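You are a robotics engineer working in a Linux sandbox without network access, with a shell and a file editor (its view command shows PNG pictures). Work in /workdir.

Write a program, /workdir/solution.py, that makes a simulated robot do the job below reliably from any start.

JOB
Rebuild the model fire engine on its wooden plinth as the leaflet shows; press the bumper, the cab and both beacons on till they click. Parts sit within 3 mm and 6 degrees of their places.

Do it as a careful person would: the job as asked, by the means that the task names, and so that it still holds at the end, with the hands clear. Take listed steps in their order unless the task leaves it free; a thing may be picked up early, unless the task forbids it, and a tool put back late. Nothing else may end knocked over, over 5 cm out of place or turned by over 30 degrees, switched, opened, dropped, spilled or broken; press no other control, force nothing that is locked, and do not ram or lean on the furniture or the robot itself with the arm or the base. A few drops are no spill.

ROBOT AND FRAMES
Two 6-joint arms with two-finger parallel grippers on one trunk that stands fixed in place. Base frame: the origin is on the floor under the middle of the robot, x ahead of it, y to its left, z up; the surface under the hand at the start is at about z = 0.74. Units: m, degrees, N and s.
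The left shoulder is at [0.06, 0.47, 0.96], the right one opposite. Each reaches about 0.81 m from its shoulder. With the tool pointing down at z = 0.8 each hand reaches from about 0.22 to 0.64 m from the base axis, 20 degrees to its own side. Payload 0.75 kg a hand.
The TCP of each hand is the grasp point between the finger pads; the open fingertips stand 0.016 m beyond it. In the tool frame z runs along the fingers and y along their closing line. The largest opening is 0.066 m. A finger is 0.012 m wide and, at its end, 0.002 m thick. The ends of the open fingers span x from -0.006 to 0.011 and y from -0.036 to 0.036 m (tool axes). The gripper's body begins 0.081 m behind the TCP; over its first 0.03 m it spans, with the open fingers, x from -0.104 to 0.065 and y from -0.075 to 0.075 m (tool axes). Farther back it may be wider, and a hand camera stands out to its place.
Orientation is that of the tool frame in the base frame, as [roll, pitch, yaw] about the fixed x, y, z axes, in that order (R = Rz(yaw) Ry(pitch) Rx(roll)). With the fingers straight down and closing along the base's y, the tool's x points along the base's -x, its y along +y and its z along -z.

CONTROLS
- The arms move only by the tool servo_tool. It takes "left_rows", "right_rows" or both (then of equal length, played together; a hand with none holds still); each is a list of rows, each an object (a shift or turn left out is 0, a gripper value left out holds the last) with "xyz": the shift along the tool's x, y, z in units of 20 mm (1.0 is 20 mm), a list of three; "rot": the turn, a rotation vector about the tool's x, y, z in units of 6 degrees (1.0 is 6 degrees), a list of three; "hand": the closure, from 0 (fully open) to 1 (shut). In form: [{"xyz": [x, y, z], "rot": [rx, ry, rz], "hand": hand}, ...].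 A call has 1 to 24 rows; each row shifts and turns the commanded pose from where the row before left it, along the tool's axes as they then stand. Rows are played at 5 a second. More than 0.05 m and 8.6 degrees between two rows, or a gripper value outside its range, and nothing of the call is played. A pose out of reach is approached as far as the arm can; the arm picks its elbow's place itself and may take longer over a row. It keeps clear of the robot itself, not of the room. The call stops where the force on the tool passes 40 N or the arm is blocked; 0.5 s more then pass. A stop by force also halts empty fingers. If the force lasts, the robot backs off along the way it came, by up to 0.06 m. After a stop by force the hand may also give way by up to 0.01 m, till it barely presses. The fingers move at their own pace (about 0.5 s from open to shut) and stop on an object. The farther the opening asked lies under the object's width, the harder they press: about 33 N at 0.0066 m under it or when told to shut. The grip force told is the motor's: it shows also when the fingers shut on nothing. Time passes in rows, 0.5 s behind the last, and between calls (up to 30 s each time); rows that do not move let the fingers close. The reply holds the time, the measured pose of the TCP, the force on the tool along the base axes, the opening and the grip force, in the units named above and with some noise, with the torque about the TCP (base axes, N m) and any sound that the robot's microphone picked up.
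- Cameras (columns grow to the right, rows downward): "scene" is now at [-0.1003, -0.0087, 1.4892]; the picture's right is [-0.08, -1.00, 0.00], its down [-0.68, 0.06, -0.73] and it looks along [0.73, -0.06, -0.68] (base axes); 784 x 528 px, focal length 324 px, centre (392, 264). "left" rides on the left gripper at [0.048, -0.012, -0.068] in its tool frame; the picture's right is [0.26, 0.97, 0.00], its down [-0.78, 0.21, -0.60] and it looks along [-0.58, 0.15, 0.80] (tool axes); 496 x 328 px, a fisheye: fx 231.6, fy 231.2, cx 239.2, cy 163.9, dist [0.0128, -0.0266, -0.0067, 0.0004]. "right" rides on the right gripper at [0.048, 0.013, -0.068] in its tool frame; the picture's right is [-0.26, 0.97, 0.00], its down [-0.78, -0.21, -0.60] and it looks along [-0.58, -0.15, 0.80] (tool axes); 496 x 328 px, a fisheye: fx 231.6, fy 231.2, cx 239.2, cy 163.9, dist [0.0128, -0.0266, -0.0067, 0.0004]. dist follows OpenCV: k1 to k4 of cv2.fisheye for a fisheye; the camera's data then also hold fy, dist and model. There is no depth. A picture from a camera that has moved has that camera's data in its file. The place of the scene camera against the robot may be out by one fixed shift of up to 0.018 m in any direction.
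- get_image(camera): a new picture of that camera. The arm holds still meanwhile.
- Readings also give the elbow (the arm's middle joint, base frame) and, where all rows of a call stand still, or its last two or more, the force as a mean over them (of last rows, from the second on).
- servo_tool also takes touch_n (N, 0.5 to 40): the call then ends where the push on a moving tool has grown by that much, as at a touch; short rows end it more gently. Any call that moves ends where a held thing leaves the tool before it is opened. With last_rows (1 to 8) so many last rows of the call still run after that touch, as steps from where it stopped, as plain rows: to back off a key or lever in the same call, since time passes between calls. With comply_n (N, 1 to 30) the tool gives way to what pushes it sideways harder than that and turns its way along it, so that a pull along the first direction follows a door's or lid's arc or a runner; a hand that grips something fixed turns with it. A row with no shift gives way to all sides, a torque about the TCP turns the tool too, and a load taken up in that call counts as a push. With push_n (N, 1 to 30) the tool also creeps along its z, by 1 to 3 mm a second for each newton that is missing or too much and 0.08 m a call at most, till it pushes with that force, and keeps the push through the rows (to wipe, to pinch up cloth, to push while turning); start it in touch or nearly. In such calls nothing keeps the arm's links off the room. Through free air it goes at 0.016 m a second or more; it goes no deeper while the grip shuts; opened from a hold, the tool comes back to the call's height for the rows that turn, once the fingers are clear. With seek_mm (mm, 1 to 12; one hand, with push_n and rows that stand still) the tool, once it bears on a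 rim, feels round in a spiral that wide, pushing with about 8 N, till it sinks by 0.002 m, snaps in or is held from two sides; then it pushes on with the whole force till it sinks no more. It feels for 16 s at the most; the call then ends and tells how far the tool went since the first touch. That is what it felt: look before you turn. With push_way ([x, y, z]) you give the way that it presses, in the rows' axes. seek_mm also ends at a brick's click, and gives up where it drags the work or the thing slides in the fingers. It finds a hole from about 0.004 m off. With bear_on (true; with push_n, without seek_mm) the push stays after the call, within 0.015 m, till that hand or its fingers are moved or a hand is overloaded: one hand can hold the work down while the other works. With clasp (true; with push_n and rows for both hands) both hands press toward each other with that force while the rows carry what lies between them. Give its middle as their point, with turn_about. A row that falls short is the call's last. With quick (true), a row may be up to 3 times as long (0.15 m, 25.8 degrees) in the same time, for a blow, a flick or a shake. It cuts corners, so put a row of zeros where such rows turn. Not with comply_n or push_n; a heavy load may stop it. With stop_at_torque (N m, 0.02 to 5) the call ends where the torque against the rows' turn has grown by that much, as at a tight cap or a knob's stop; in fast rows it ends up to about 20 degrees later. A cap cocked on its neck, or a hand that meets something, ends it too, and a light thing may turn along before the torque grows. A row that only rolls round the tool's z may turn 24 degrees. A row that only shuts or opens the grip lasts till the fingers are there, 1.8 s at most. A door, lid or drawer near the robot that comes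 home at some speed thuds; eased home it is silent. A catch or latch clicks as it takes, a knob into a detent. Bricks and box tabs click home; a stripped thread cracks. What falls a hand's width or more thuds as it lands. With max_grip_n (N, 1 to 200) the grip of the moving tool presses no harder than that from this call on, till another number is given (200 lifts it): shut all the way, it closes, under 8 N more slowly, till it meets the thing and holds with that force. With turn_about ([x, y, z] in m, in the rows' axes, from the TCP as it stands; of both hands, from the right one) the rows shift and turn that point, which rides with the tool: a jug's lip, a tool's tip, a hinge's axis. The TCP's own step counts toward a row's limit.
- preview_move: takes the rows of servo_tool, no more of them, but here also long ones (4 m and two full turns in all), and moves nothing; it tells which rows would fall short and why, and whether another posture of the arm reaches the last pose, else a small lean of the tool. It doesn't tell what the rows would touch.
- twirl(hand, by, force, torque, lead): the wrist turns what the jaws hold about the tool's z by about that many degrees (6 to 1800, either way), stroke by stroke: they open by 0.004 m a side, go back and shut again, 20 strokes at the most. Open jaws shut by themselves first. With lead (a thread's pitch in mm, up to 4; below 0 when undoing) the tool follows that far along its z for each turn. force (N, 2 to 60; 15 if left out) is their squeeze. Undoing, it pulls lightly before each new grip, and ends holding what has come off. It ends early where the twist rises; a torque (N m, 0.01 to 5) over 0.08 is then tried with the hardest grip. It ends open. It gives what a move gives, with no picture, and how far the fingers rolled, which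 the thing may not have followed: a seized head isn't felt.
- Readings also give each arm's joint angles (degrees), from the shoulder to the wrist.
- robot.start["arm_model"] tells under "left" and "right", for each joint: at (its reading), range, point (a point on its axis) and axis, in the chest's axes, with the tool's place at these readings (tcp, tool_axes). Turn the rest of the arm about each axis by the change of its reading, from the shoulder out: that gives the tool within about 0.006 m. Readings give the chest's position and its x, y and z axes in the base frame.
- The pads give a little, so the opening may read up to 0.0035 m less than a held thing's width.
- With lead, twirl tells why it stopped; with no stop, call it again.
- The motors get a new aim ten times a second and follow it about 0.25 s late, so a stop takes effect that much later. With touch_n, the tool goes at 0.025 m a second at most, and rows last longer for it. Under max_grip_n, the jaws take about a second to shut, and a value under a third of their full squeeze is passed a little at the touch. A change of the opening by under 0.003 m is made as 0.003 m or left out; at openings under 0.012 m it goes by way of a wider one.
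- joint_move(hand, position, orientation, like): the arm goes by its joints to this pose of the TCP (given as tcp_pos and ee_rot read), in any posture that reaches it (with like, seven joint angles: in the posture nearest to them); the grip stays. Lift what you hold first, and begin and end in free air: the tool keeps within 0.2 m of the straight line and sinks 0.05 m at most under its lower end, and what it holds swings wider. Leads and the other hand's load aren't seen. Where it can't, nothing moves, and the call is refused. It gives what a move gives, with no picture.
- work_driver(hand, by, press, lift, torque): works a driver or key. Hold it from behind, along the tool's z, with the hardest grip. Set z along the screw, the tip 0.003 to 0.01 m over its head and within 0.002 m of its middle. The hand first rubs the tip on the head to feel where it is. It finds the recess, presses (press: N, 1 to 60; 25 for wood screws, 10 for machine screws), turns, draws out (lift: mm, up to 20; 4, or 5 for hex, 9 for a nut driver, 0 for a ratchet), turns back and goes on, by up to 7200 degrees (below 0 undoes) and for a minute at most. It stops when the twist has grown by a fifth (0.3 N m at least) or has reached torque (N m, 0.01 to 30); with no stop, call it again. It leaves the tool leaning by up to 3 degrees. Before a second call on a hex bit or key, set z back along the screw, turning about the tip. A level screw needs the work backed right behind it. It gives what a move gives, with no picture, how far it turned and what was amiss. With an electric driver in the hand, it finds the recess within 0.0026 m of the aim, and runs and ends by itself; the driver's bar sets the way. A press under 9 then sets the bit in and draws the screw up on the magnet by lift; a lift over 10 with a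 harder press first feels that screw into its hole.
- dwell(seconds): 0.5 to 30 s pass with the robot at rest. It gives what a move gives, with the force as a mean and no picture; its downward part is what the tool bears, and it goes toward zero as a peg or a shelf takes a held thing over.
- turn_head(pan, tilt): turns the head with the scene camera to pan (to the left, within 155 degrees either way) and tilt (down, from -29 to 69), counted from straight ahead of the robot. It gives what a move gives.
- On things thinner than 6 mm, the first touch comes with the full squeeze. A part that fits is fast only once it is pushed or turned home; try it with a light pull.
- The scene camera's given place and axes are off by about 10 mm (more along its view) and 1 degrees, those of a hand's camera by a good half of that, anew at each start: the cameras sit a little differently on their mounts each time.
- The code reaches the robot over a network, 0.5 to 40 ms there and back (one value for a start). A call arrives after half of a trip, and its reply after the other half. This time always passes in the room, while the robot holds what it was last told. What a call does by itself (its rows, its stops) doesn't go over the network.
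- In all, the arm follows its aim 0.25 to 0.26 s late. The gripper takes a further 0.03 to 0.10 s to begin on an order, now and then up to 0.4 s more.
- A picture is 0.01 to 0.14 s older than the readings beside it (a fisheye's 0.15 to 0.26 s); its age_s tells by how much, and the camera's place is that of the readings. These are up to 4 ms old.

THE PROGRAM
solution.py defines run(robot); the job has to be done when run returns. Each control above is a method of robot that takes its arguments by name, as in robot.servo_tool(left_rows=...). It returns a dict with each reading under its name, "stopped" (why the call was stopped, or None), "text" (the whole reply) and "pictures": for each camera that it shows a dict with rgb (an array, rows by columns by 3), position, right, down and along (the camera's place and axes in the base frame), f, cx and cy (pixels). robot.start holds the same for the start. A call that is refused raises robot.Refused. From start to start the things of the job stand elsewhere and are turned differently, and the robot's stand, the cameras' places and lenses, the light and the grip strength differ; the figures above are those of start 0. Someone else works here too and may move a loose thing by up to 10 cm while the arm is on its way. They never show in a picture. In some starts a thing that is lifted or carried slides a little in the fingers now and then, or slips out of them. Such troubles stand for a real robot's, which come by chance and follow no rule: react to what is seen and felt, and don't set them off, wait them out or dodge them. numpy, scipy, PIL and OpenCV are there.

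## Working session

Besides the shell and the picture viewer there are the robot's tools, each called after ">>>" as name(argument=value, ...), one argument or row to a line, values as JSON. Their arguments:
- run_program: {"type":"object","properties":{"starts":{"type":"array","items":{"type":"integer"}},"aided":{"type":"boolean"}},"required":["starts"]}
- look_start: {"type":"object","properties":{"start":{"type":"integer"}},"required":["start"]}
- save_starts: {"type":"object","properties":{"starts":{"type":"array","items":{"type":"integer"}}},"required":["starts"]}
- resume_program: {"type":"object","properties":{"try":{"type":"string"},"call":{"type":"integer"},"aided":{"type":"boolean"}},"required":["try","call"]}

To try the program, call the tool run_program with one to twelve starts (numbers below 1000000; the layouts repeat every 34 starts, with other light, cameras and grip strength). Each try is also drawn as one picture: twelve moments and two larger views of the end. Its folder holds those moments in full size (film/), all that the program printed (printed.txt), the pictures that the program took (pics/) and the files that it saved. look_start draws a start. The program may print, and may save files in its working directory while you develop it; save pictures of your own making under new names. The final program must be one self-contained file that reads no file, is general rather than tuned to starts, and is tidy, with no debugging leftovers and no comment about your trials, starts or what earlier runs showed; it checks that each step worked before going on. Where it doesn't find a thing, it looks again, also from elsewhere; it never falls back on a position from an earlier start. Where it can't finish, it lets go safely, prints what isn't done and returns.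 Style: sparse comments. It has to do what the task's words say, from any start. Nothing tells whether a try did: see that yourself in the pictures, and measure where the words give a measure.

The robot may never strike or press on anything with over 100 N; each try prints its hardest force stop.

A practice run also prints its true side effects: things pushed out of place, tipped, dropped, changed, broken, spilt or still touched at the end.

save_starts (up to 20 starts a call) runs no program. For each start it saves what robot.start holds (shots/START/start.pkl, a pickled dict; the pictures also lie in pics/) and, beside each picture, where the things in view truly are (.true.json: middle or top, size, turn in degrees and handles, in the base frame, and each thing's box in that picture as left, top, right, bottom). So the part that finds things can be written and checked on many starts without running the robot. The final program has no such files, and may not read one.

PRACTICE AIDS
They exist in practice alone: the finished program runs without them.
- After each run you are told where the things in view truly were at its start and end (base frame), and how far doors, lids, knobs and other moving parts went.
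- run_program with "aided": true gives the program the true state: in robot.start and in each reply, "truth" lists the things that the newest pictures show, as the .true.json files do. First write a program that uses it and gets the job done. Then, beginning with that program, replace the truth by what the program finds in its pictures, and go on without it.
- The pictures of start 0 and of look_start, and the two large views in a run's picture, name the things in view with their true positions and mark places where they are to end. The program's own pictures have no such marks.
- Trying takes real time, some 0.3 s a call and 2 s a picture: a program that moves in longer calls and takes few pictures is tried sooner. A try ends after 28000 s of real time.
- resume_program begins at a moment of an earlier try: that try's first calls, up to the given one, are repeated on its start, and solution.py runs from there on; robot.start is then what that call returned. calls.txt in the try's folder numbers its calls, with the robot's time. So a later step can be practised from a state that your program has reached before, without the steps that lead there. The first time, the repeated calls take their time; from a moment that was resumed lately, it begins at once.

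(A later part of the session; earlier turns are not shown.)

```bash
cd /workdir && ls && wc -l src/*.py && cat mk.sh && cat src/m_job.py
```

```text
__pycache__
both.sh
c1.py
c2.py
cfit.py
crops.py
d1.py
d2.py
d3.py
d4.py
d5.py
dev.py
e1.py
e2.py
e3.py
f1.py
fake.py
fake2.py
ffit.py
g1.py
g2.py
k1.py
lay.py
mfit.py
mk.sh
n.sh
o3.py
old
ortho.py
p1.py
p2.py
p3.py
p4.py
p5.py
pfit.py
pics
plot.py
prep.py
runs
s1.py
shots
solution.py
src
start0
t1.py
t2.py
t3.py
t4.py
t5.py
t6.py
t7.py
t8.py
t9.py
tab.py
tab2.py
tab3.py
u1.py
u2.py
u3.py
util.py
v
v1.py
v2.py
v3.py
   213 src/a_geom.py
    24 src/b_prim.py
   233 src/b_qkit.py
   212 src/c_pic.py
   105 src/d_kin.py
    69 src/e_fit.py
   174 src/f_find.py
   213 src/g_scene.py
   254 src/h_arm.py
   165 src/i_plan.py
   129 src/k_look.py
   312 src/m_job.py
   125 src/x_log.py
  2228 total
#!/bin/bash
cd /workdir
if [ $# = 0 ]; then cat src/[a-w]_*.py | grep -v '^ *note(' > solution.py; else cat src/[a-w]_*.py $(for f in "$@"; do echo src/$f.py; done) > solution.py; fi
python3 -m py_compile solution.py


# The job

# Where to try in turn, in mm beside the spot aimed at, when a part comes to stand on its pins' tips.
PECKS = [(0, 0), (0, 0), (0.7, 0), (-0.7, 0), (0, 0.7), (0, -0.7), (0.9, 0.9), (-0.9, -0.9), (0.9, -0.9), (-0.9, 0.9),
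         (1.7, 0), (-1.7, 0), (0, 1.7), (0, -1.7)]


def squared(place, grasp, share=1.0):
    """Where a part at this place in the hand comes to lie when the jaws have closed on it and turned it square."""
    middle = apply(grasp, PAD)
    face = np.eye(3)[np.abs(grasp[:3, 1]).argmax()]
    axis = place[:3, :3] @ face * np.sign(face @ grasp[:3, 1])
    R = turn(share * unit(np.cross(axis, [0, 1, 0])) * np.arccos(min(axis[1], 1))) @ place[:3, :3]
    return pose(apply(place, middle) * [1, 0, 1], R) @ pose(-middle)


class Builder(Bench):
    def __init__(self, robot):
        super().__init__(robot)
        self.built, self.loose, self.lost = {}, [], []

    def look_round(self):
        self.get_bearings()
        pictures = self.survey()
        for chassis in self.find([CHASSIS], pictures):
            self.built["chassis"] = chassis
        if not self.built:
            raise Trouble("the chassis can't be found")
        self.loose = self.find([kind for _, kind, *_ in STEPS], pictures)

    def build(self):
        for step in STEPS:
            if step[0] not in self.built:
                self.mount(step)
        self.park()

    def mount(self, step):
        shunned = []
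        for _ in range(9):
            try:
                if self.transfer(step, shunned):
                    return
            except Trouble as trouble:
                note("TROUBLE", step[0], trouble)
                self.recover(step)
        raise Trouble("the %s won't go on" % step[0])

    def seat(self, step):
        return self.built[step[2]].T @ pose(step[3])

    def lose(self, thing, near):
        self.loose.remove(thing)
        self.scene.things.remove(thing)
        self.lost.append((thing.kind, near))

    def transfer(self, step, shunned):
        """Takes the part to its seat, or to where it can be taken better. True once it sits."""
        kind = step[1]
        while self.lost:
            missing, near = self.lost.pop()
            self.loose += self.find([missing], [], near)
        if not any(thing.kind is kind for thing in self.loose):
            self.loose += self.find([kind], [])
        things = [thing for thing in self.loose if thing.kind is kind]
        seat = things and reachable_seat(self.arms, self.scene, things[0], self.seat(step))
        if not things or seat is None:
            raise Trouble("the %s is %s" % (step[0], "out of reach" if things else "nowhere to be seen"))
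        plans = [(plan_transfer(self.arms, self.scene, thing, seat, shunned), thing) for thing in things]
        if not any(plan for plan, _ in plans):
            plans = [(plan_fetch(self.arms, self.scene, thing, shunned), thing) for thing in things]
        plan, thing = min(plans, key=lambda pair: pair[0].cost if pair[0] else np.inf)
        if plan is None:
            raise Trouble("no hand gets at the %s" % step[0])
        arm, thing.T = plan.arm, thing.T @ plan.spin
        note("PLAN", step[0], arm.side, "cost %.1f width %.1f opening %.1f" % (plan.cost, plan.width, plan.opening), thing.centre, "->", plan.goal is not None and plan.goal[:3, 3], plan.final, (thing.T @ plan.grasp)[:3, 2])
        shunned.append((arm, thing.T @ plan.grasp))
        self.park(but=arm)
        self.pick(thing, plan)
        shunned.pop()
        astray = offset(arm.load.place, inv(plan.grasp))
        note("   astray", fmt(astray), apply(arm.load.place @ plan.grasp, PAD) - PAD)
        if plan.goal is None or np.linalg.norm(astray[3:]) > 6 * DEG or np.linalg.norm(apply(arm.load.place @ plan.grasp, PAD) - PAD) > 3:
            plan = plan_transfer(self.arms, self.scene, thing, seat, holder=arm, direct=plan.goal is not None)
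            if plan is None:
                raise Trouble("there is no room to set the %s down" % step[0])
        if not plan.final:
            self.set_down(arm, plan.goal)
            return False
        return self.insert(arm, step, plan.goal)

    def recover(self, step):
        """Draws the hands up, and sets down what they still hold."""
        for arm in self.arms:
            if arm.load and arm.width < 1.2:
                self.lose(arm.load.thing, arm.tool[:3, 3])
                arm.load = None
            if not arm.parked:
                with contextlib.suppress(Trouble):
                    if arm.room(arm.tool) < 15:
                        arm.glide([backed(arm.tool, 35)], pace=12)
                    if not arm.load:
                        arm.grip(OPEN)
                        continue
                    self.in_hand(arm, arm.look())
                    plan = plan_transfer(self.arms, self.scene, arm.load.thing, self.seat(step), holder=arm, direct=False)
                    self.set_down(arm, plan.goal if plan else arm.load.origin)
                if arm.load and arm.width < 1.2:
                    self.recover(step)

    def locate(self, thing, pic, shift=2.0, angle=3.0, reaches=(3, 2)):
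        """Refits a loose part with a new picture; the older ones count only if they agree."""
        alone = self.scene.fit(thing, [pic], rest_prior(thing, shift, angle), reaches=reaches)[0]
        moved = np.abs(apply(alone, thing.shape.corners) - apply(thing.T, thing.shape.corners)).max() > 2 and not thing.kind.round
        thing.pictures = [pic] if moved else thing.pictures[-3:] + [pic]
        thing.T, _, share = self.scene.fit(thing, thing.pictures, rest_prior(thing, shift, angle), reaches=reaches)
        return share

    def pick(self, thing, plan):
        arm = plan.arm

        def hold(dz=0.0):
            return backed(thing.T @ plan.grasp, dz)

        tips = apply(hold(), [(x, y * plan.opening / 2, 16) for x in (-1.1, 8.9) for y in (-1, 1)])
        clear = max(apply(thing.T, thing.shape.corners)[:, 2].max() - tips[:, 2].min(), 4) + 3
        if arm.width < OPEN - 4:
            arm.grip(OPEN)
        arm.travel(hold(clear + 28))
        pic = arm.appraise(arm.look())
        self.locate(thing, pic, 3, 4, (6, 4, 3, 2))
        likeness = self.scene.likeness(thing, pic)
        note("   likeness %.2f" % likeness)
        if likeness < 0.6:
            self.lose(thing, thing.centre)
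            raise Trouble("the %s isn't where it was" % thing.kind.name)
        if arm.strain(hold()) == np.inf or self.scene.hand_gap(hold(), plan.opening, [thing]) < -0.5:
            raise Trouble("the %s lies otherwise than thought" % thing.kind.name)
        arm.grip(plan.opening)
        arm.glide([hold(clear + 6)])
        arm.settle(hold(clear + 2), within=1.0)
        self.locate(thing, arm.look())
        for dz in np.arange(clear - 2, 1, -4):
            arm.step(hold(dz))
            if np.linalg.norm(arm.miss(hold(dz))[:2]) > 1.5:
                arm.settle(hold(dz), within=1.0, tries=3)
        arm.settle(hold(), within=0.8)
        if arm.miss(hold())[2] > 3.5:
            raise Trouble("the fingers don't get down round the %s" % thing.kind.name)
        arm.relax()
        arm.grip(0, max_grip_n=25)
        note("   gripped", arm.width, arm.reply[arm.side + "_grasp_force"])
        if arm.width < 1.2 or abs(arm.width - plan.width) > 3 + 0.5 * plan.width * (plan.goal is None):
            arm.grip(plan.opening)
            self.lose(thing, thing.centre)
            raise Trouble("the grip on the %s missed" % thing.kind.name)
        pic = arm.look()
        place = inv(arm.tool) @ thing.T
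        place[1, 3] -= apply(place @ plan.grasp, PAD)[1]
        fits = []
        for share in (0, 0.33, 0.67, 1) if plan.goal is None else [0 if thing.kind.round else 1]:
            thing.T = arm.tool @ squared(place, plan.grasp, share)
            doubt = (1.5, 4) if plan.goal is None else (np.array([0.7, 0.7, 0.2]), np.array([0.5, 0.5, 1]))
            fits.append(self.scene.fit(thing, [pic], spread(*doubt)))
        thing.T, _, share = max(fits, key=lambda fit: fit[2])
        arm.load, thing.pictures = Load(thing, inv(arm.tool) @ thing.T, arm.width), []
        note("   held", pic.n, fmt(offset(arm.load.place, place)), "%.2f" % share)
        arm.glide([raised(arm.tool, 25)], pace=12)
        if plan.goal is None:
            self.in_hand(arm, arm.look())

    def in_hand(self, arm, pic):
        """Refits the held part, and looks farther if it may have slid or turned between the pads."""
        load, view = arm.load, [(pic.seen_from(arm.mount), np.eye(4), [])]
        load.place, _, load.share = fit_shape(load.thing.shape, load.place, view, spread(np.array([0.3, 0.2, 0.2]), 0.5), (3, 2))
        load.thing.T = arm.tool @ load.place

    def set_down(self, arm, goal):
        load = arm.load
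        arm.travel(raised(goal, 18) @ inv(load.place))
        self.in_hand(arm, arm.look())
        for dz in (9, 5, 2.5):
            arm.settle(raised(goal, dz) @ inv(load.place), within=2, tries=3)
        for dz in (1, 0, -1, -2):
            arm.step(raised(goal, dz) @ inv(load.place), learn=False)
            if apply(arm.tool @ load.place, load.thing.shape.corners)[:, 2].min() < 0.4:
                break
        load.thing.T = resting(load.thing.shape, arm.tool @ load.place)
        self.release(arm)
        self.locate(load.thing, arm.look(), reaches=(5, 3, 2))

    def release(self, arm):
        """Opens as far as there is room, and draws back."""
        arm.relax()
        tool, thing = arm.tool, arm.load.thing
        margin = next((m for m in (16, 11, 7) if self.scene.hand_gap(tool, min(arm.width + m, OPEN), [thing], 3) > 1.5), 4)
        arm.load = None
        arm.grip(min(arm.width + margin, OPEN))
        for dz in np.arange(3, apply(thing.T, thing.shape.corners)[:, 2].max() - tool[2, 3] + 22, 4):
            arm.step(backed(tool, dz))
        arm.glide([backed(arm.tool, 30)], pace=12)
        arm.grip(OPEN)

    def watch(self, step, arm):
        """Refits the held part, the chassis and this step's carrier with a new picture."""
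        pic, chassis, carrier = arm.look(), self.built["chassis"], self.built[step[2]]
        if arm.load:
            self.in_hand(arm, pic)
            pic = pic.seen_from(pic.T, pic.free & ~grown(pic.covered(arm.load.thing.shape.solids, arm.load.thing.T), 3))
        chassis.pictures = chassis.pictures[-1:] + [pic]
        T, _, share = self.scene.fit(chassis, chassis.pictures, rest_prior(chassis, 1.0, 0.4), reaches=(4, 3, 2), most=700)
        note("   watch chassis", fmt(offset(T, chassis.T)), "%.2f" % share)
        shift = T @ inv(chassis.T)
        for thing in self.built.values():
            thing.T = T if thing is chassis else shift @ thing.T
        if carrier is not chassis:
            T, _, share = self.scene.fit(carrier, [pic], spread(np.array([0.5, 0.5, 0.1]), np.array([0.1, 0.1, 0.4])), reaches=(3, 2), most=500)
            note("   watch carrier", fmt(offset(T, carrier.T)), "%.2f" % share)
            carrier.T = T

    def insert(self, arm, step, goal):
        """Sets the held part on its pins, presses it home if it clicks, and lets go. True if it then sits."""
        load, kind, twist = arm.load, step[1], inv(self.seat(step)) @ goal
        tipped = np.arccos(min(twist[2, 2], 1)) > 2 * DEG
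        arm.sounds, self.built["chassis"].pictures = "", []

        def aim(dz, aside=(0, 0)):
            return nudge(self.seat(step) @ twist, np.array([*aside, dz, 0, 0, 0])) @ inv(load.place)

        def height():
            return arm.miss(aim(0), load.place[:3, 3])[2]

        arm.travel(aim(kind.lead_in + 18))
        self.watch(step, arm)
        for dz in np.arange(kind.lead_in + 4, kind.entry + 6, -5):
            arm.settle(aim(dz), load.place[:3, 3], within=1.0, tries=6)
        deep = 3.8 if kind.press else 2.0 + 1.5 * tipped
        for aside in PECKS:
            if arm.strain(aim(0)) == np.inf or self.scene.hand_gap(aim(0), load.width, [load.thing]) < -1.5:
                raise Trouble("the %s sits badly in the hand" % step[0])
            arm.settle(aim(kind.entry + 4, aside), load.place[:3, 3], within=0.8, tries=6)
            self.watch(step, arm)
            arm.settle(aim(kind.entry + 2, aside), load.place[:3, 3], within=0.45)
            for dz in np.arange(kind.entry + 0.5, -3, -1.5):
                arm.step(aim(dz, aside), load.place[:3, 3], learn=dz > 1 and height() < dz + 3)
                note("   down %.1f" % dz, arm.miss(aim(0), load.place[:3, 3]), offset(arm.tool, aim(0))[3:] / DEG, arm.reply[arm.side + "_force"])
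                if height() < 0.5 or height() > max(dz + 6, deep):
                    break
            if height() < deep:
                break
            arm.relax()
        else:
            raise Trouble("the %s doesn't find its pins" % step[0])
        load.thing.T = self.seat(step) @ kind.spins[np.argmax([np.trace(spin.T @ twist) for spin in kind.spins])]
        hold = arm.tool
        self.release(arm)
        if not self.sits(arm, load.thing):
            raise Trouble("the %s doesn't sit" % step[0])
        if kind.press and not arm.sounds.endswith("snap"):
            self.press_home(arm, load.thing, hold[:3, :3])
        self.loose.remove(load.thing)
        self.built[step[0]] = load.thing
        return True

    def sits(self, arm, thing):
        """Whether the part is down on its seat. If it isn't, it is taken to be where a picture from the side shows it."""
        heading = np.arctan2(-arm.tool[1, 0], -arm.tool[0, 0])
        _, tool = arm.vantage(thing.centre, max(110, thing.shape.radius + 40), lambda headings, tilts: (
            wrap(headings - heading) / 1.2) ** 2 + ((tilts - 45 * DEG) / 0.2) ** 2)
        if tool is not None:
            arm.travel(tool)
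        pic, seat, fits = arm.look(), thing.T, []
        for dz in (0, 2, 4, 7):
            thing.T = raised(seat, dz)
            fits.append(self.scene.fit(thing, [pic], spread(np.array([0.4, 0.4, 0.6]), np.array([1, 1, 1])), reaches=(3, 2)))
        T, _, share = max(fits, key=lambda fit: fit[2] - 0.015 * (fit[0] - seat)[2, 3])
        note("   SITS", thing.kind.name, fmt(offset(T, seat)), [round(fit[2], 2) for fit in fits])
        error = offset(T, seat)
        good = np.linalg.norm(error[:3]) < (4.5 if thing.kind.press else 3) and np.linalg.norm(error[3:5]) < 5 * DEG
        thing.T = seat if good else T
        return good

    def press_home(self, arm, thing, R):
        """Presses on the part with the closed fingertips till it clicks."""
        tip = np.array([3.9 - np.clip(50 * R[2, 0], -5, 5), 0, 16])
        arm.grip(0)
        for shift in (0, 2, -2):
            touch = pose(apply(thing.T, np.add(thing.kind.press, (shift, 0, 0))), R) @ pose(-tip)
            arm.travel(raised(touch, 16))
            for dz in (8, 4):
                arm.settle(raised(touch, dz), tip, within=0.8)
            for dz in (2, 0, -1):
                arm.step(raised(touch, dz), tip, learn=False)
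            arm.press(tip, (6, 10, 14, 18, 22, 26, 30), lambda: arm.sounds.endswith("snap") or arm.miss(touch, tip)[2] < -3)
            arm.glide([raised(touch, 25)], pace=12)
            if arm.sounds.endswith("snap"):
                break
        else:
            print("No click was heard from the %s." % thing.kind.name)
        arm.grip(OPEN)


def run(robot):
    builder = Builder(robot)
    try:
        builder.look_round()
        builder.build()
    except Trouble as trouble:
        print("Stopped: %s. Not done: %s." % (trouble, ", ".join(name for name, *_ in STEPS if name not in builder.built)))
        with contextlib.suppress(Trouble):
            builder.park()
```

```bash
cd /workdir && cat src/h_arm.py
```

```text
# Moving an arm

OPEN = 66.0
LOWEST, HIGHEST = np.array([[-100, -95, 29, -160, 18, -165], [100, 68, 170, 160, 120, 165]]) * DEG
BIG = np.array([False, True, True, False, False, False])
STIFFNESS = 7 / DEG  # of the big joints, in N m


class Trouble(Exception):
    """Something didn't go as planned."""


class Load:
    """A part in a hand."""

    def __init__(self, thing, place, width):
        self.thing, self.place, self.width, self.share, self.origin = thing, place, width, 1.0, thing.T


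def sag(q):
    return (np.array([0, 1.3 * gravity_load(q)[1], 0.65, 0, 0, 0])) * DEG


def stiction(q):
    return np.array([0.17, 0.2 + 0.65 * abs(gravity_load(q)[1]), 0.3, 0.2, 0.2, 0.2]) * DEG


class Arm:
    """One arm. Its poses are the gripper's true ones in the world frame."""

    def __init__(self, robot, side, world_from_base, scene):
        self.robot, self.side, self.scene = robot, side, scene
        self.outward = 1 if side == "left" else -1
        self.shoulder = np.array([60, 470 * self.outward, 960.0])
        self.home = inverse(self.shoulder, pose((290, 480 * self.outward, 990), ry(np.pi)))[0]
        self.sounds = ""
        self.read(robot.start)
        self.mount = inv(self.reading) @ Picture(robot.start["pictures"][side]).told
        self.cal = Calibration(self.shoulder, self.mount, world_from_base)
        self.trim, self.told = np.zeros(6), None
        self.load, self.finger_margin, self.parked, self.mats = None, None, False, []

    def read(self, reply):
        turned = Rotation.from_euler("xyz", reply[self.side + "_ee_rot"], degrees=True).as_matrix()
        self.reading = pose(1000 * np.array(reply[self.side + "_tcp_pos"]), turned)
        self.q = inverse(self.shoulder, self.reading)[0]
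        self.width = 1000 * reply[self.side + "_gripper_width"]
        self.reply = reply
        self.sounds += reply.get("heard") or ""

    @property
    def tool(self):
        return self.tool_at(self.q)

    def tool_at(self, q):
        return self.cal.camera(q) @ inv(self.mount)

    def levers(self, q, point):
        """How a point of the tool moves with each joint."""
        return np.array([apply(self.tool_at(q + d), point) - apply(self.tool_at(q), point) for d in np.eye(6) * 1e-4]).T * 1e4

    def joints(self, tool):
        return self.cal.joints(tool @ self.mount)

    def strain(self, tools, upright=1.0):
        """How awkward these tool poses are; infinite where out of reach."""
        q, span = self.cal.true_joints(tools @ self.mount)
        q = q - self.cal.x[:6]
        lean = np.arccos(np.clip(-tools[..., 2, 2], -1, 1))
        cost = (upright * (lean / (30 * DEG)) ** 2 + (np.maximum(span - 540, 0) / 35) ** 2 + 0.3 * (q[..., 5] / np.pi) ** 2
                + (np.maximum(np.maximum(LOWEST - q, q - HIGHEST) / (15 * DEG) + 1, 0) ** 2).sum(-1))
        return np.where(((q > LOWEST) & (q < HIGHEST)).all(-1), cost, np.inf)

    def jump(self, q):
        """Goes by the joints to these readings; this also makes the commanded pose known."""
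        self.told = forward(self.shoulder, q - sag(q))
        angles = Rotation.from_matrix(self.told[:3, :3]).as_euler("xyz", degrees=True)
        try:
            self.read(self.robot.joint_move(hand=self.side, position=(self.told[:3, 3] / 1000).tolist(), orientation=angles.tolist()))
        except self.robot.Refused:
            self.told = forward(self.shoulder, self.q - sag(self.q))

    def play(self, commands, **options):
        """Commands these joint angles in turn. False if the robot stopped short."""
        rows = []
        for q in commands:
            goal = forward(self.shoulder, np.clip(q, LOWEST - 7 * DEG, HIGHEST + 4 * DEG))
            whole = offset(goal, self.told)
            count = int(max(np.linalg.norm(whole[:3]) / 48, np.linalg.norm(whole[3:]) / (8.3 * DEG))) + 1
            for _ in range(count):
                step = whole.reshape(2, 3) @ self.told[:3, :3] / count
                rows.append({"xyz": (step[0] / 20).tolist(), "rot": (step[1] / (6 * DEG)).tolist()})
                self.told = nudge(self.told, whole / count)
        return all(self.send(rows[i:i + 24], **options) for i in range(0, len(rows), 24))

    def send(self, rows, **options):
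        self.read(self.robot.servo_tool(**{self.side + "_rows": rows}, **options))
        if self.reply["stopped"]:
            self.told = self.reading
            if self.load:
                self.read(self.robot.servo_tool(**{self.side + "_rows": [{"hand": 1}]}) | {"stopped": self.reply["stopped"]})
        if self.load and self.width < 1.2:
            raise Trouble("the %s slipped out" % self.load.thing.kind.name)
        return not self.reply["stopped"]

    def grip(self, opening, **options):
        return self.send([{"hand": 1 - opening / OPEN}, {}], **options)

    def glide(self, corners, pace=35.0, rest=1):
        """Runs through these poses on straight legs, easing into each."""
        commands, start, q0 = [], self.tool, self.q
        for corner in corners:
            q1 = self.joints(corner)
            count = int(1.3 * max(np.linalg.norm((corner - start)[:3, 3]) / pace, np.abs(q1 - q0).max() / (8 * DEG))) + 1
            for u in np.arange(1, count + 1) / count:
                q = self.joints(self.between(start, corner, 0.5 * u + 0.25 * (1 - np.cos(np.pi * u))))
                commands.append(q - sag(q) + self.trim + np.clip((q1 - q0) / DEG, -1, 1) * stiction(q))
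            start, q0 = corner, q1
        going = self.play(commands + commands[-1:] * rest)
        lag = self.q - sag(self.q) - inverse(self.shoulder, self.told)[0]
        if going and (np.abs(lag) > stiction(self.q) + 1.2 * DEG).any() and self.room(self.tool) > 8:
            self.trim[:] = 0
            self.jump(self.q)
        return going

    def between(self, a, b, u):
        q = self.joints(a) * (1 - u) + self.joints(b) * u
        return pose(a[:3, 3] * (1 - u) + b[:3, 3] * u, self.tool_at(q)[:3, :3])

    def room(self, tool):
        skip = [self.load.thing] if self.load else []
        gap = self.scene.hand_gap(tool, self.width, skip, 20)
        return min(gap, self.scene.gap(self.load.thing.shape, tool @ self.load.place, skip, 20)) if self.load else gap

    def clear(self, a, b, margin):
        count = int(max(np.linalg.norm((b - a)[:3, 3]) / 15, np.abs(self.joints(b) - self.joints(a)).max() / (7 * DEG))) + 2
        return all(self.room(self.between(a, b, u)) > margin for u in np.linspace(0, 1, count))

    def route(self, start, goal):
        """Up, across at the lowest height that is free, and down."""
        least = 90 if np.linalg.norm((goal - start)[:2, 3]) > 60 and not self.load else 0
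        for height in max(start[2, 3], goal[2, 3], least) + np.arange(0, 180, 20):
            a, b = raised(start, height - start[2, 3]), raised(goal, height - goal[2, 3])
            if self.clear(a, b, 16) and self.clear(start, a, min(self.room(start) - 2, 4)) and self.clear(b, goal, min(self.room(goal) - 2, 4)):
                return [a, b, goal]
        return None

    def travel(self, goal):
        start = self.tool
        corners = self.route(start, goal)
        if corners is None:
            hub = pose((-60, 250 * self.outward, 200), ry(np.pi))
            legs = self.route(start, hub), self.route(hub, goal)
            if None in legs:
                raise Trouble("no free way for the %s hand" % self.side)
            corners = legs[0] + legs[1]
        corners = [c for c, last in zip(corners, [start] + corners) if np.abs(c - last).max() > 1e-3] or [goal]
        self.parked = False
        if not self.glide(corners):
            raise Trouble("the %s arm was stopped on its way" % self.side)

    def step(self, goal, point=PAD, learn=True):
        """One small move toward the goal against the joints' friction. The big joints make up for the wrist."""
        q = self.joints(goal)
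        moves = np.abs(q - self.q) > np.array([0, 0, 0, 0.3, 0.3, 0.25]) * DEG
        q = np.where(moves, q, self.q)
        J = self.levers(q, point)[:, :3]
        q[:3] += np.linalg.solve(J, apply(goal, point) - apply(self.tool_at(q), point))
        moves[:3] = np.abs(q - self.q)[:3] * np.linalg.norm(J, axis=0) > 0.25
        going = self.play([q - sag(q) + self.trim + moves * np.sign(q - self.q) * stiction(q)])
        if learn:
            self.trim = np.clip(self.trim + moves * np.clip(0.6 * (q - self.q), -0.3 * DEG, 0.3 * DEG), -DEG, DEG)
        return going

    def relax(self):
        return self.play([self.q - sag(self.q) + self.trim])

    def miss(self, goal, point=PAD):
        return apply(self.tool, point) - apply(goal, point)

    def settle(self, goal, point=PAD, within=0.6, tries=10):
        for _ in range(tries):
            miss = self.miss(goal, point)
            if np.hypot(*miss[:2]) < within and abs(miss[2]) < 1.5 * within and np.linalg.norm(offset(self.tool, goal)[3:]) < 0.7 * DEG:
                return True
            self.step(goal, point)
        return False

    def press(self, point, forces, enough):
        """Bears straight down on what the point touches, harder and harder, till enough() holds."""
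        start, hold = self.q, np.zeros(6)
        for force in forces:
            torques = -force * self.levers(self.q, point)[2] / 1000
            lead = torques / STIFFNESS + np.sign(torques) * stiction(self.q)
            going = self.play([np.where(BIG, self.q + lead, start + hold) - sag(self.q)] * 2)
            hold += np.clip(start - self.q, -DEG, DEG)
            note("   press", force, (self.q - start) / DEG, apply(self.tool, point), self.reply[self.side + "_force"], self.sounds)
            if enough() or not going:
                break
        self.relax()

    def vantage(self, target, distance, wish):
        """The cost and pose of the best free view of the target. wish(headings, tilts) rates the ways to look."""
        ways = np.array(list(itertools.product(np.arange(0, 360, 10) * DEG, np.arange(0, 56, 7) * DEG, (1, 1.2, 1.45))))
        tools = np.array([pose(target, rz(heading) @ ry(np.pi - tilt)) @ pose((0, 0, -distance * farther), ry(36 * DEG))
                          for heading, tilt, farther in ways]) @ pose(-self.mount[:3, 3])
        costs = wish(ways[:, 0], ways[:, 1]) + 6 * (ways[:, 2] - 1) + self.strain(tools, 0.1)

        def check(i):
            free = self.room(tools[i]) > 14 and not self.scene.blocks(apply(tools[i], self.mount[:3, 3]), target)
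            return 0 if free else np.inf, tools[i]

        return (cheapest(costs, check, 400) or (None, np.inf, None))[1:]

    def look(self):
        self.read(self.robot.dwell(seconds=0.5))
        pic = Picture(self.robot.get_image(camera=self.side)["pictures"][self.side])
        sight = sight_grid(pic, self.cal.camera(self.q), self.cal.doubt(self.q))
        if sight:
            self.cal.learn(self.q, *sight)
        pic.T, pic.sure, pic.sightings, pic.opening = self.cal.camera(self.q), bool(sight), self.cal.sightings, self.width
        if self.finger_margin:
            self.mask_fingers(pic)
        return pic

    def appraise(self, *pictures):
        """Works out what in these pictures isn't the bare table, by the mat's colour in this camera."""
        for pic in pictures:
            mat = grown(pic.green, -3) & pic.free
            if mat.sum() > 3000:
                self.mats.append(np.median(tints(pic)[mat], 0))
        for pic in pictures:
            pic.evidence = paint_evidence(pic, np.median(self.mats, 0))
        return pictures[-1]

    def mask_fingers(self, pic):
        for T in finger_poses(pic.T @ inv(self.mount), pic.opening):
            pic.free = (pic.free & ~grown(pic.covered(FINGER.solids[:1], T), self.finger_margin)
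                        & ~grown(pic.covered(FINGER.solids[1:], T), 2 * self.finger_margin))

    def fit_fingers(self, pictures):
        """Finds how the camera sits against the fingers."""
        guess = inv(nudge(self.cal.mount, self.cal.x[12:18]))
        views = []
        for pic in pictures:
            tips = pic.seen_from(np.eye(4))
            for place in finger_poses(np.eye(4), pic.opening):
                cut = [(BLACK, block(BLACK, 25, (-10, 25), (-22, 30))[1])]
                views.append((tips.seen_from(np.eye(4), pic.frame & tips.covered(cut, guess @ place)), place, []))
        tool, _, share = fit_shape(FINGERTIP, guess, views, spread(2.5, 2.5), (14, 10, 7, 5, 3, 2, 2))
        self.mount, self.finger_margin = inv(tool), 3
        return share
```

```bash
cd /workdir && cat src/b_qkit.py src/b_prim.py
```

```text
def pin(x, y, z, r=2.5, h=7.3):
    return lathe(CREAM, (x, y, z), ((r, 0), (r, h - 2.3), (r - 1.2, h)), sides=12)


def peg(x, y, z, half, h):
    return block(CREAM, (x - half, x + half), (y - half, y + half), (z - 1, z + h))


def hole(x, y, r=2.7):
    return lathe(BLACK, (x, y, 0), ((r, -0.05), (r, 0.5)), sides=8)


def sides(*solids):
    """These solids and their mirror images in y."""
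    return [(paint, points * [1, s, 1], *top) for paint, points, *top in solids for s in (1, -1)]


def ends(*solids):
    """These solids and their mirror images in x."""
    return [(paint, points * [s, 1, 1], *top) for paint, points, *top in solids for s in (1, -1)]


def chassis_solids():
    plinth = np.vstack([block(WOOD, 196, 55.3, (0, 16.3))[1], block(WOOD, 193.8, 53.1, (16.3, 18.4))[1]])
    mudguard = np.array([(-106 + 20.4 * np.cos(a), y, 36 + 20.4 * np.sin(a))
                         for a in np.linspace(0.1, np.pi - 0.1, 12) for y in (30.3, 39)])
    pins = [(-163.5, 14, 31), (-118.2, 12, 36), (-82, 16, 36), (-57, 9, 48.2), (-26, 9, 64), (8, 28, 64), (72, 28, 64)]
    return [(WOOD, plinth), block(RED, (-40.3, 171), 38.8, (35.5, 64), GREY), block(GREY, (-72, -39), 28, (32, 48.2)),
            block(BLACK, (-150, -71), 28, (32, 36)), block(BLACK, (-172.5, -152.5), 24, (27, 31)),
            block(GREY, (170, 182.4), 36.5, (34, 36)), peg(130.2, 0, 64, 4.65, 7.8),
            *sides((RED, mudguard), lathe(BLACK, (128, 0, 36), ((17.5, 28), (17.5, 39.4)), 1, 24),
                   lathe(BLACK, (-106, 0, 36), ((17.5, 30.4), (17.5, 39.1)), 1, 24), *(pin(*p) for p in pins))]


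def bumper_solids():
    return [prism(MIRROR, ((-11.1, 0.01), (-8.3, 38.1), (11.5, 38.1)), (0, 10.9), CHROME),
            block(CREAM, (-5.6, 0.9), 21, (10, 11.1)), peg(0.7, -30.2, 10.9, 1.8, 5.7), *sides(hole(0.9, 14)),
            *(pin(x, y, 10.9, 2.1, 6.4) for x, y in ((6.3, 9.1), (6.3, -9.1), (0.8, 30.2)))]


def panel_solids():
    return [block(RED, 4.1, 19.7, (0, 19.7), CHROME), block(CHROME, (-4.4, -3), 5, (3.9, 16.4)),
            *sides(block(CHROME, (-4.6, -3), (6.9, 19.5), (8.2, 15.6)), hole(0, 9.1, 2.3))]


def siren_solids():
    return [block(MIRROR, (-5.2, 6.4), 5.8, (0, 7.3), CHROME), lathe(RED, (0, 0, 13.3), ((4, -7.5), (5, -6)), 0),
            lathe(CHROME, (0, 0, 13.3), ((5.8, -6.1), (5.8, 0), (3.3, 6.1), (1, 7.6)), 0), hole(0.6, 0, 2.3)]


def bell_solids():
    return [lathe(BRASS, (0, 0, 0), rings) for rings in (((6.4, 0), (6.4, 1.9), (5.4, 4.3)),
            ((5.4, 3.3), (5.4, 9.8), (4, 13.4)), ((1.5, 12.4), (1.5, 16.7)))]


def interior_solids():
    wheel = apply(pose((-10.7, -11.1, 26.2), ry(0.8)), lathe(CREAM, (0, 0, 0), ((6.2, -0.6), (6.2, 0.6)))[1])
    return [block(BLACK, (-21.5, -16.2), 20.6, (0, 24.4)), block(BLACK, (-21.4, -4), 20.5, (0, 3.9)),
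            block(SEAT, (-5.1, 18.2), 21.8, (0, 12.5)), block(SEAT, (15.2, 21.1), 21.6, (11.5, 33.6)), (CREAM, wheel)]


def cab_solids():
    def ring(front, z):
        half = [(front + 8 - 8 * np.cos(a), 20.7 + 8 * np.sin(a)) for a in np.linspace(0, np.pi / 2, 4)]
        return [(x, s * y, z) for x, y in half + [(36.6, 28.7)] for s in (1, -1)]

    screen = np.array([(x + d, y, z) for x, z in ((-37.1, 28), (-34.4, 50)) for d in (-0.1, 1) for y in (-21, 21)])
    return [(RED, np.array(ring(-37.5, 0) + ring(-37.5, 24.7) + ring(-34, 53.7))), (GLASS, screen),
            block(GLASS, (-27.5, -4.7), 28.8, (28, 50)), block(GLASS, (1.1, 24.5), 28.8, (28, 50)),
            block(GLASS, (35, 36.7), 17.5, (32.4, 46.9)), *sides(pin(-9.8, 16.1, 53.7, 2.3, 6.7))]


def beacon_solids():
    return [lathe(AMBER, (0, 0, 0), ((5.6, 3.5), (5.6, 10.3), (4.5, 12.6), (2.7, 13.9))),
            lathe(CHROME, (0, 0, 0), ((5.9, 0), (5.9, 3.5)))]


def cradle_solids():
    return [block(RED, 5.9, 15.8, (0, 25.6)), *sides(block(RED, 5.9, (8.7, 15.8), (0, 37.9)), hole(0, 9))]


def cover_solids():
    return [block(GREY, 12.9, 16, (0, 25.9)), *sides(hole(0, 9)),
            *(block(BLACK, 8.9, 16.1, (z - 0.8, z + 0.8)) for z in (8.5, 14.2, 19.9))]


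def ladder_solids():
    return [*sides(block(YELLOW, 51.8, (5.4, 7.5), (8.8, 14))), *ends(block(RED, (26.5, 37.5), 6.5, (0, 7.3))),
            *(block(YELLOW, (8.1 * k - 0.8, 8.1 * k + 0.8), 5.9, (10.3, 11.9)) for k in range(-6, 7))]


def locker_solids():
    return [block(GREY, 45.1, 7.9, (0, 13.8)), *ends(block(BLACK, (19.6, 24.8), 8, (7.5, 10.8)), hole(32, 0))]


def turret_solids():
    return [lathe(GREY, (0, 0, 0), ((24, 0), (24, 7.3)), sides=32), block(RED, 10.6, 10.6, (6, 25.6)),
            pin(0, 0, 25.6, 3.1, 7.6)]


def main_boom_solids():
    return [block(WHITE, 97.2, 7.9, (0, 13.7)), lathe(RED, (85.3, 0, 6.5), ((5.6, -8.3), (5.6, 8.3)), 1),
            block(BLACK, (-59.3, 67.2), 8, (1.3, 12.6)), pin(-85.3, 0, 13.7), pin(42.7, 0, 13.7), hole(85.1, 0, 3.3)]


def basket_boom_solids():
    return [block(WHITE, (-114, 84.7), 6.9, (0, 11.8)), block(WHITE, (84, 114.8), 10.9, (0, 2.8)),
            peg(100.9, 0, 2.8, 3.2, 6.8), lathe(BLACK, (-106.2, 0, 5.8), ((5.2, -7.3), (5.2, 7.3)), 1),
            block(BLACK, (-88, 74.8), 7, (1.5, 10.7)), hole(-102, 0), hole(26, 0)]


def basket_solids():
    walls = [block(RED, 11.8, 17.9, (0, 9))]
    for paint, z in ((RED, (0, 24.5)), (WHITE, (24.5, 26))):
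        walls += ends(block(paint, (10.1, 11.9), 18, z)) + sides(block(paint, 11.9, (16.2, 18), z))
    return walls


ROUND = 24
PAD = np.array([3.9, 0, 13.5])
FAN = np.array([pose(R=ry(a) @ rz(b)) @ pose(-PAD) for a in np.arange(0, 360, 7.5) * DEG for b in (0, np.pi)])


def fan(at, axis, slant=np.eye(3)):
    """The tool poses, from all round, whose jaws close on this point along this axis."""
    y, x = np.eye(3)["xy".index(axis)], np.eye(3)["yx".index(axis)]
    return pose(at, slant @ np.stack([x, y, np.cross(x, y)], 1)) @ FAN


class Kind:
    """A sort of part. Each grip is (closing axis, width, points where the fingertips may meet).

    'entry' is how far it slides onto its pins and 'sheath' how far over other parts, 'press' is where
    to press it till it clicks, and 'weak' lists grips that are only good for fetching it.
    """

    def __init__(self, name, solids, grips, symmetry=1, entry=7.3, press=None, mistakes=(), weak=(), sheath=0):
        self.name, self.shape, self.entry, self.press, self.mistakes = name, Shape(solids), entry, press, mistakes
        self.spins = np.array([pose(R=rz(2 * np.pi * k / symmetry)) for k in range(symmetry)])
        self.round, self.paints = symmetry == ROUND, np.setdiff1d(np.concatenate(self.shape.paints), MIRROR)
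        faces = [np.eye(3), rx(np.pi), ry(np.pi / 2), rx(np.pi / 2), rx(-np.pi / 2), ry(-np.pi / 2)]
        self.rests = [R for R in faces[:{1: 6, 2: 4}.get(symmetry, 3)]
                      if np.abs(R[2]) @ self.shape.size < 3.5 * (np.abs(R[:2]) @ self.shape.size).min()]
        self.lead_in = max(entry, sheath) + 4
        self.grips, self.weak = [(axis, width, at) for axis, width, points in grips for at in points], weak
        grasps = [(T, width, rank) for rank, (axis, width, at) in enumerate(self.grips) for T in fan(at, axis)]
        self.grasps, self.widths, self.ranks = (np.array(column) for column in zip(*grasps))

    def slanted(self):
        """Grasps for where no square one is in reach, with their widths and how much worse they are."""
        grips = [(*grip, 0) for grip in self.grips] + [(*grip, 2) for grip in self.weak]
        yaws, grasps = np.arange(0, 180, 15) if self.round else np.arange(-36, 37, 12), []
        for (axis, width, at, cost), roll, yaw, drop in itertools.product(grips, range(-24, 25, 8), yaws, (-1.5, 0, 1.5, 3)):
            j, askew = "xy".index(axis), 0 if self.round else yaw
            slant = rz(yaw * DEG) @ (ry, rx)[j](roll * DEG)
            line, point, reach = slant[:, j], np.array(at) - UP * drop, 0.75 * width + 4
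            depths, _, normals = zip(*(self.shape.cast(point - way * reach, way[None]) for way in (line, -line)))
            (a, b), facing = np.ravel(depths), np.abs(np.vstack(normals) @ np.c_[line, rz((yaw - askew) * DEG)[:, j]])
            if (facing > [0.75, 0.85]).all() and 2 * reach - a - b > 0.8 * width:
                cost += (roll / 12) ** 2 + (askew / 18) ** 2 + 0.1 * abs(drop) + 3 * (width < 6)
                grasps += [(T, 2 * reach - a - b + 0.2 * abs(askew), cost) for T in fan(point + line * (a - b) / 2, axis, slant)]
        return (np.array(column) for column in zip(*grasps))

    def differ(self, A, B):
        """Whether two poses are more than a small error apart."""
        return min(np.linalg.norm(offset(A @ spin, B)[3:]) for spin in self.spins) > 25 * DEG


CHASSIS = Kind("chassis", chassis_solids(), [("y", 110, [(0, 0, 10)])])
CHASSIS.rests = CHASSIS.rests[:1]
BEACON = Kind("beacon", beacon_solids(), [("y", 11.4, [(0, 0, 6.5), (0, 0, 8.5)])], ROUND, 6.7, (0, 0, 13.9))

# What goes where, in the leaflet's order: name, kind, the thing that carries it, its seat on that.
STEPS = [
    ("bumper", Kind("bumper", bumper_solids(), [("x", 22.6, [(0.2, 0, 9), (0.2, 0, 10.5)])], press=(-3, 0, 11),
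                    weak=[("y", 22.4, (6.3, 0, 16.5))] + [(axis, width, (0.8, y, z)) for y in (-30.2, 30.2)
                                                          for axis, width, z in (("x", 21, 8.5), ("x", 3.6, 16), ("y", 3.6, 16))]),
     "chassis", (-164.4, 0, 31)),
    ("headlight panel", Kind("panel", panel_solids(), [("y", 39.4, [(0, 0, 13)]), ("x", 8.4, [(0, 0, 13)])], entry=6.4),
     "bumper", (6.3, 0, 10.9)),
    ("siren", Kind("siren", siren_solids(), [("y", 11.6, [(-1, 0, 12), (-2.5, 0, 14)]), ("x", 14.5, [(0, 0, 11)])],
                   entry=5.7, mistakes=[pose(R=rz(k * np.pi / 4)) for k in range(1, 8)]), "bumper", (0.1, -30.2, 10.9)),
    ("bell", Kind("bell", bell_solids(), [("y", 11, [(0, 0, 6.5), (0, 0, 8.5)])], ROUND, 6.4),
     "bumper", (0.8, 30.2, 10.9)),
    ("interior", Kind("interior", interior_solids(), [("x", 42.6, [(0, 0, 20)]), ("y", 43.2, [(18, 0, 25)])]),
     "chassis", (-121.7, 0, 36)),
    ("cab", Kind("cab", cab_solids(), [("y", 57.4, [(5, 0, 40), (5, 0, 46)])], press=(14, 0, 53.7), sheath=34),
     "chassis", (-113, 0, 36)),
    ("left beacon", BEACON, "cab", (-9.8, -16.1, 53.7)),
    ("right beacon", BEACON, "cab", (-9.8, 16.1, 53.7)),
    ("engine cover", Kind("cover", cover_solids(), [("y", 32, [(0, 0, 17), (0, 0, 22)]), ("x", 25.8, [(0, 0, 17)])], 2),
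     "chassis", (-57, 0, 48.2)),
    ("cradle", Kind("cradle", cradle_solids(), [("y", 31.6, [(0, 0, 24), (0, 0, 31)]), ("x", 11.8, [(0, 0, 18)])], 2),
     "chassis", (-26, 0, 64)),
    ("ladder", Kind("ladder", ladder_solids(), [("y", 15, [(0, 0, 9), (15, 0, 9), (-15, 0, 9)])], 2,
                    mistakes=[pose((8.1, 0, 0)), pose((-8.1, 0, 0))], weak=[("y", 15, (x, 0, 10.5)) for x in (-40, -25, 25, 40)]),
     "chassis", (40, 28, 64)),
    ("locker", Kind("locker", locker_solids(), [("y", 15.8, [(0, 0, 7.5), (12, 0, 9), (-12, 0, 9)])], 2,
                    weak=[("y", 15.8, (x, 0, 9)) for x in (-36, 36)]),
     "chassis", (40, -28, 64)),
    ("turret", Kind("turret", turret_solids(), [("y", 21.2, [(0, 0, 16), (0, 0, 20)])], 4, 7.8),
     "chassis", (130.2, 0, 64)),
    ("main boom", Kind("main boom", main_boom_solids(), [("y", 15.8, [(0, 0, 7), (20, 0, 8), (-20, 0, 8)])], entry=12.3,
                       weak=[("y", 15.8, (x, 0, 8)) for x in (-60, 60)]),
     "chassis", (45.1, 0, 89.6)),
    ("basket boom", Kind("basket boom", basket_boom_solids(), [("y", 13.8, [(-20, 0, 6.5), (0, 0, 7.5), (-40, 0, 7.5)])],
                         weak=[("y", 13.8, (x, 0, 7.5)) for x in (-75, 50)]),
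     "main boom", (16.7, 0, 13.7)),
    ("basket", Kind("basket", basket_solids(), [("y", 36, [(0, 0, 15), (0, 0, 20)]), ("x", 23.8, [(0, 0, 17)])], 2, 6.8),
     "basket boom", (100.9, 0, 2.8)),
]

# The leaflet's stand, the wall beside the table, and the robot's own foot (in the base frame).
SHEET = np.array([137, 211, 269.0])
EASEL = Shape([(WHITE, np.array([(x, s * SHEET[1], z) for x, z in ((0, 0), SHEET[::2], (176, 0)) for s in (1, -1)]))], 4)
WALL = Shape([block(WHITE, (-500, 700), (-650, -555), (-8, 600))], 8)
FOOT = Shape([block(BLACK, (-200, 182), 620, (700, 836))], 8)

# The gripper in its tool frame; a finger's y counts outward from its pad.
FINGER = Shape([
    (BLACK, np.array([(x, y, 16) for x in (-1.1, 8.9) for y in (0, 1.7)]
                     + [(x, y, -36) for x in (-19.6, 18.9) for y in (5, 25)])),
    (BLACK, np.array([(x, y, z) for x, z in ((18.9, -36), (31, -45), (36, -54), (36, -75), (-33, -75), (-19.6, -36))
                      for y in (5 - 0.09 * (z + 36), 27)]))])
FINGERTIP = Shape(FINGER.solids[:1])
BODY = Shape([block(BLACK, 34, 75, (-113, -81)), block(BLACK, (-104, -30), 24, (-175, -81)),
              block(BLACK, (30, 66), 26, (-100, -60)), block(BLACK, 40, 40, (-240, -110))], 4)


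def finger_poses(tool, opening):
    return [tool @ pose((0, s * opening / 2, 0), np.diag([1, s, 1])) for s in (1, -1)]


# The kit. Every part has its origin under its middle, with -x toward the engine's front.

RED, AMBER, YELLOW, BRASS, CHROME, GREY, WHITE, CREAM, BLACK, SEAT, WOOD, GLASS, MAT, TOP = range(14)
MIRROR = -2  # upright chrome, which looks like the ground before it


def block(paint, x, y, z, *top):
    """A box; a single number stands for a span to both sides."""
    x, y, z = ((-v, v) if np.isscalar(v) else v for v in (x, y, z))
    return (paint, np.array(list(itertools.product(x, y, z)), float), *top)


def prism(paint, half, z, *top):
    """An upright prism over an outline that is mirrored in y."""
    return (paint, np.array([(x, s * y, h) for x, y in half for s in (-1, 1) for h in z], float), *top)


def lathe(paint, at, rings, axis=2, sides=16):
    """A round solid from (radius, distance along the axis) pairs."""
    a = (np.arange(sides) + 0.5) * 2 * np.pi / sides
    points = np.vstack([np.c_[r * np.cos(a), r * np.sin(a), np.full(sides, h)] for r, h in rings])
    return paint, np.roll(points, axis + 1, axis=1) + at
```

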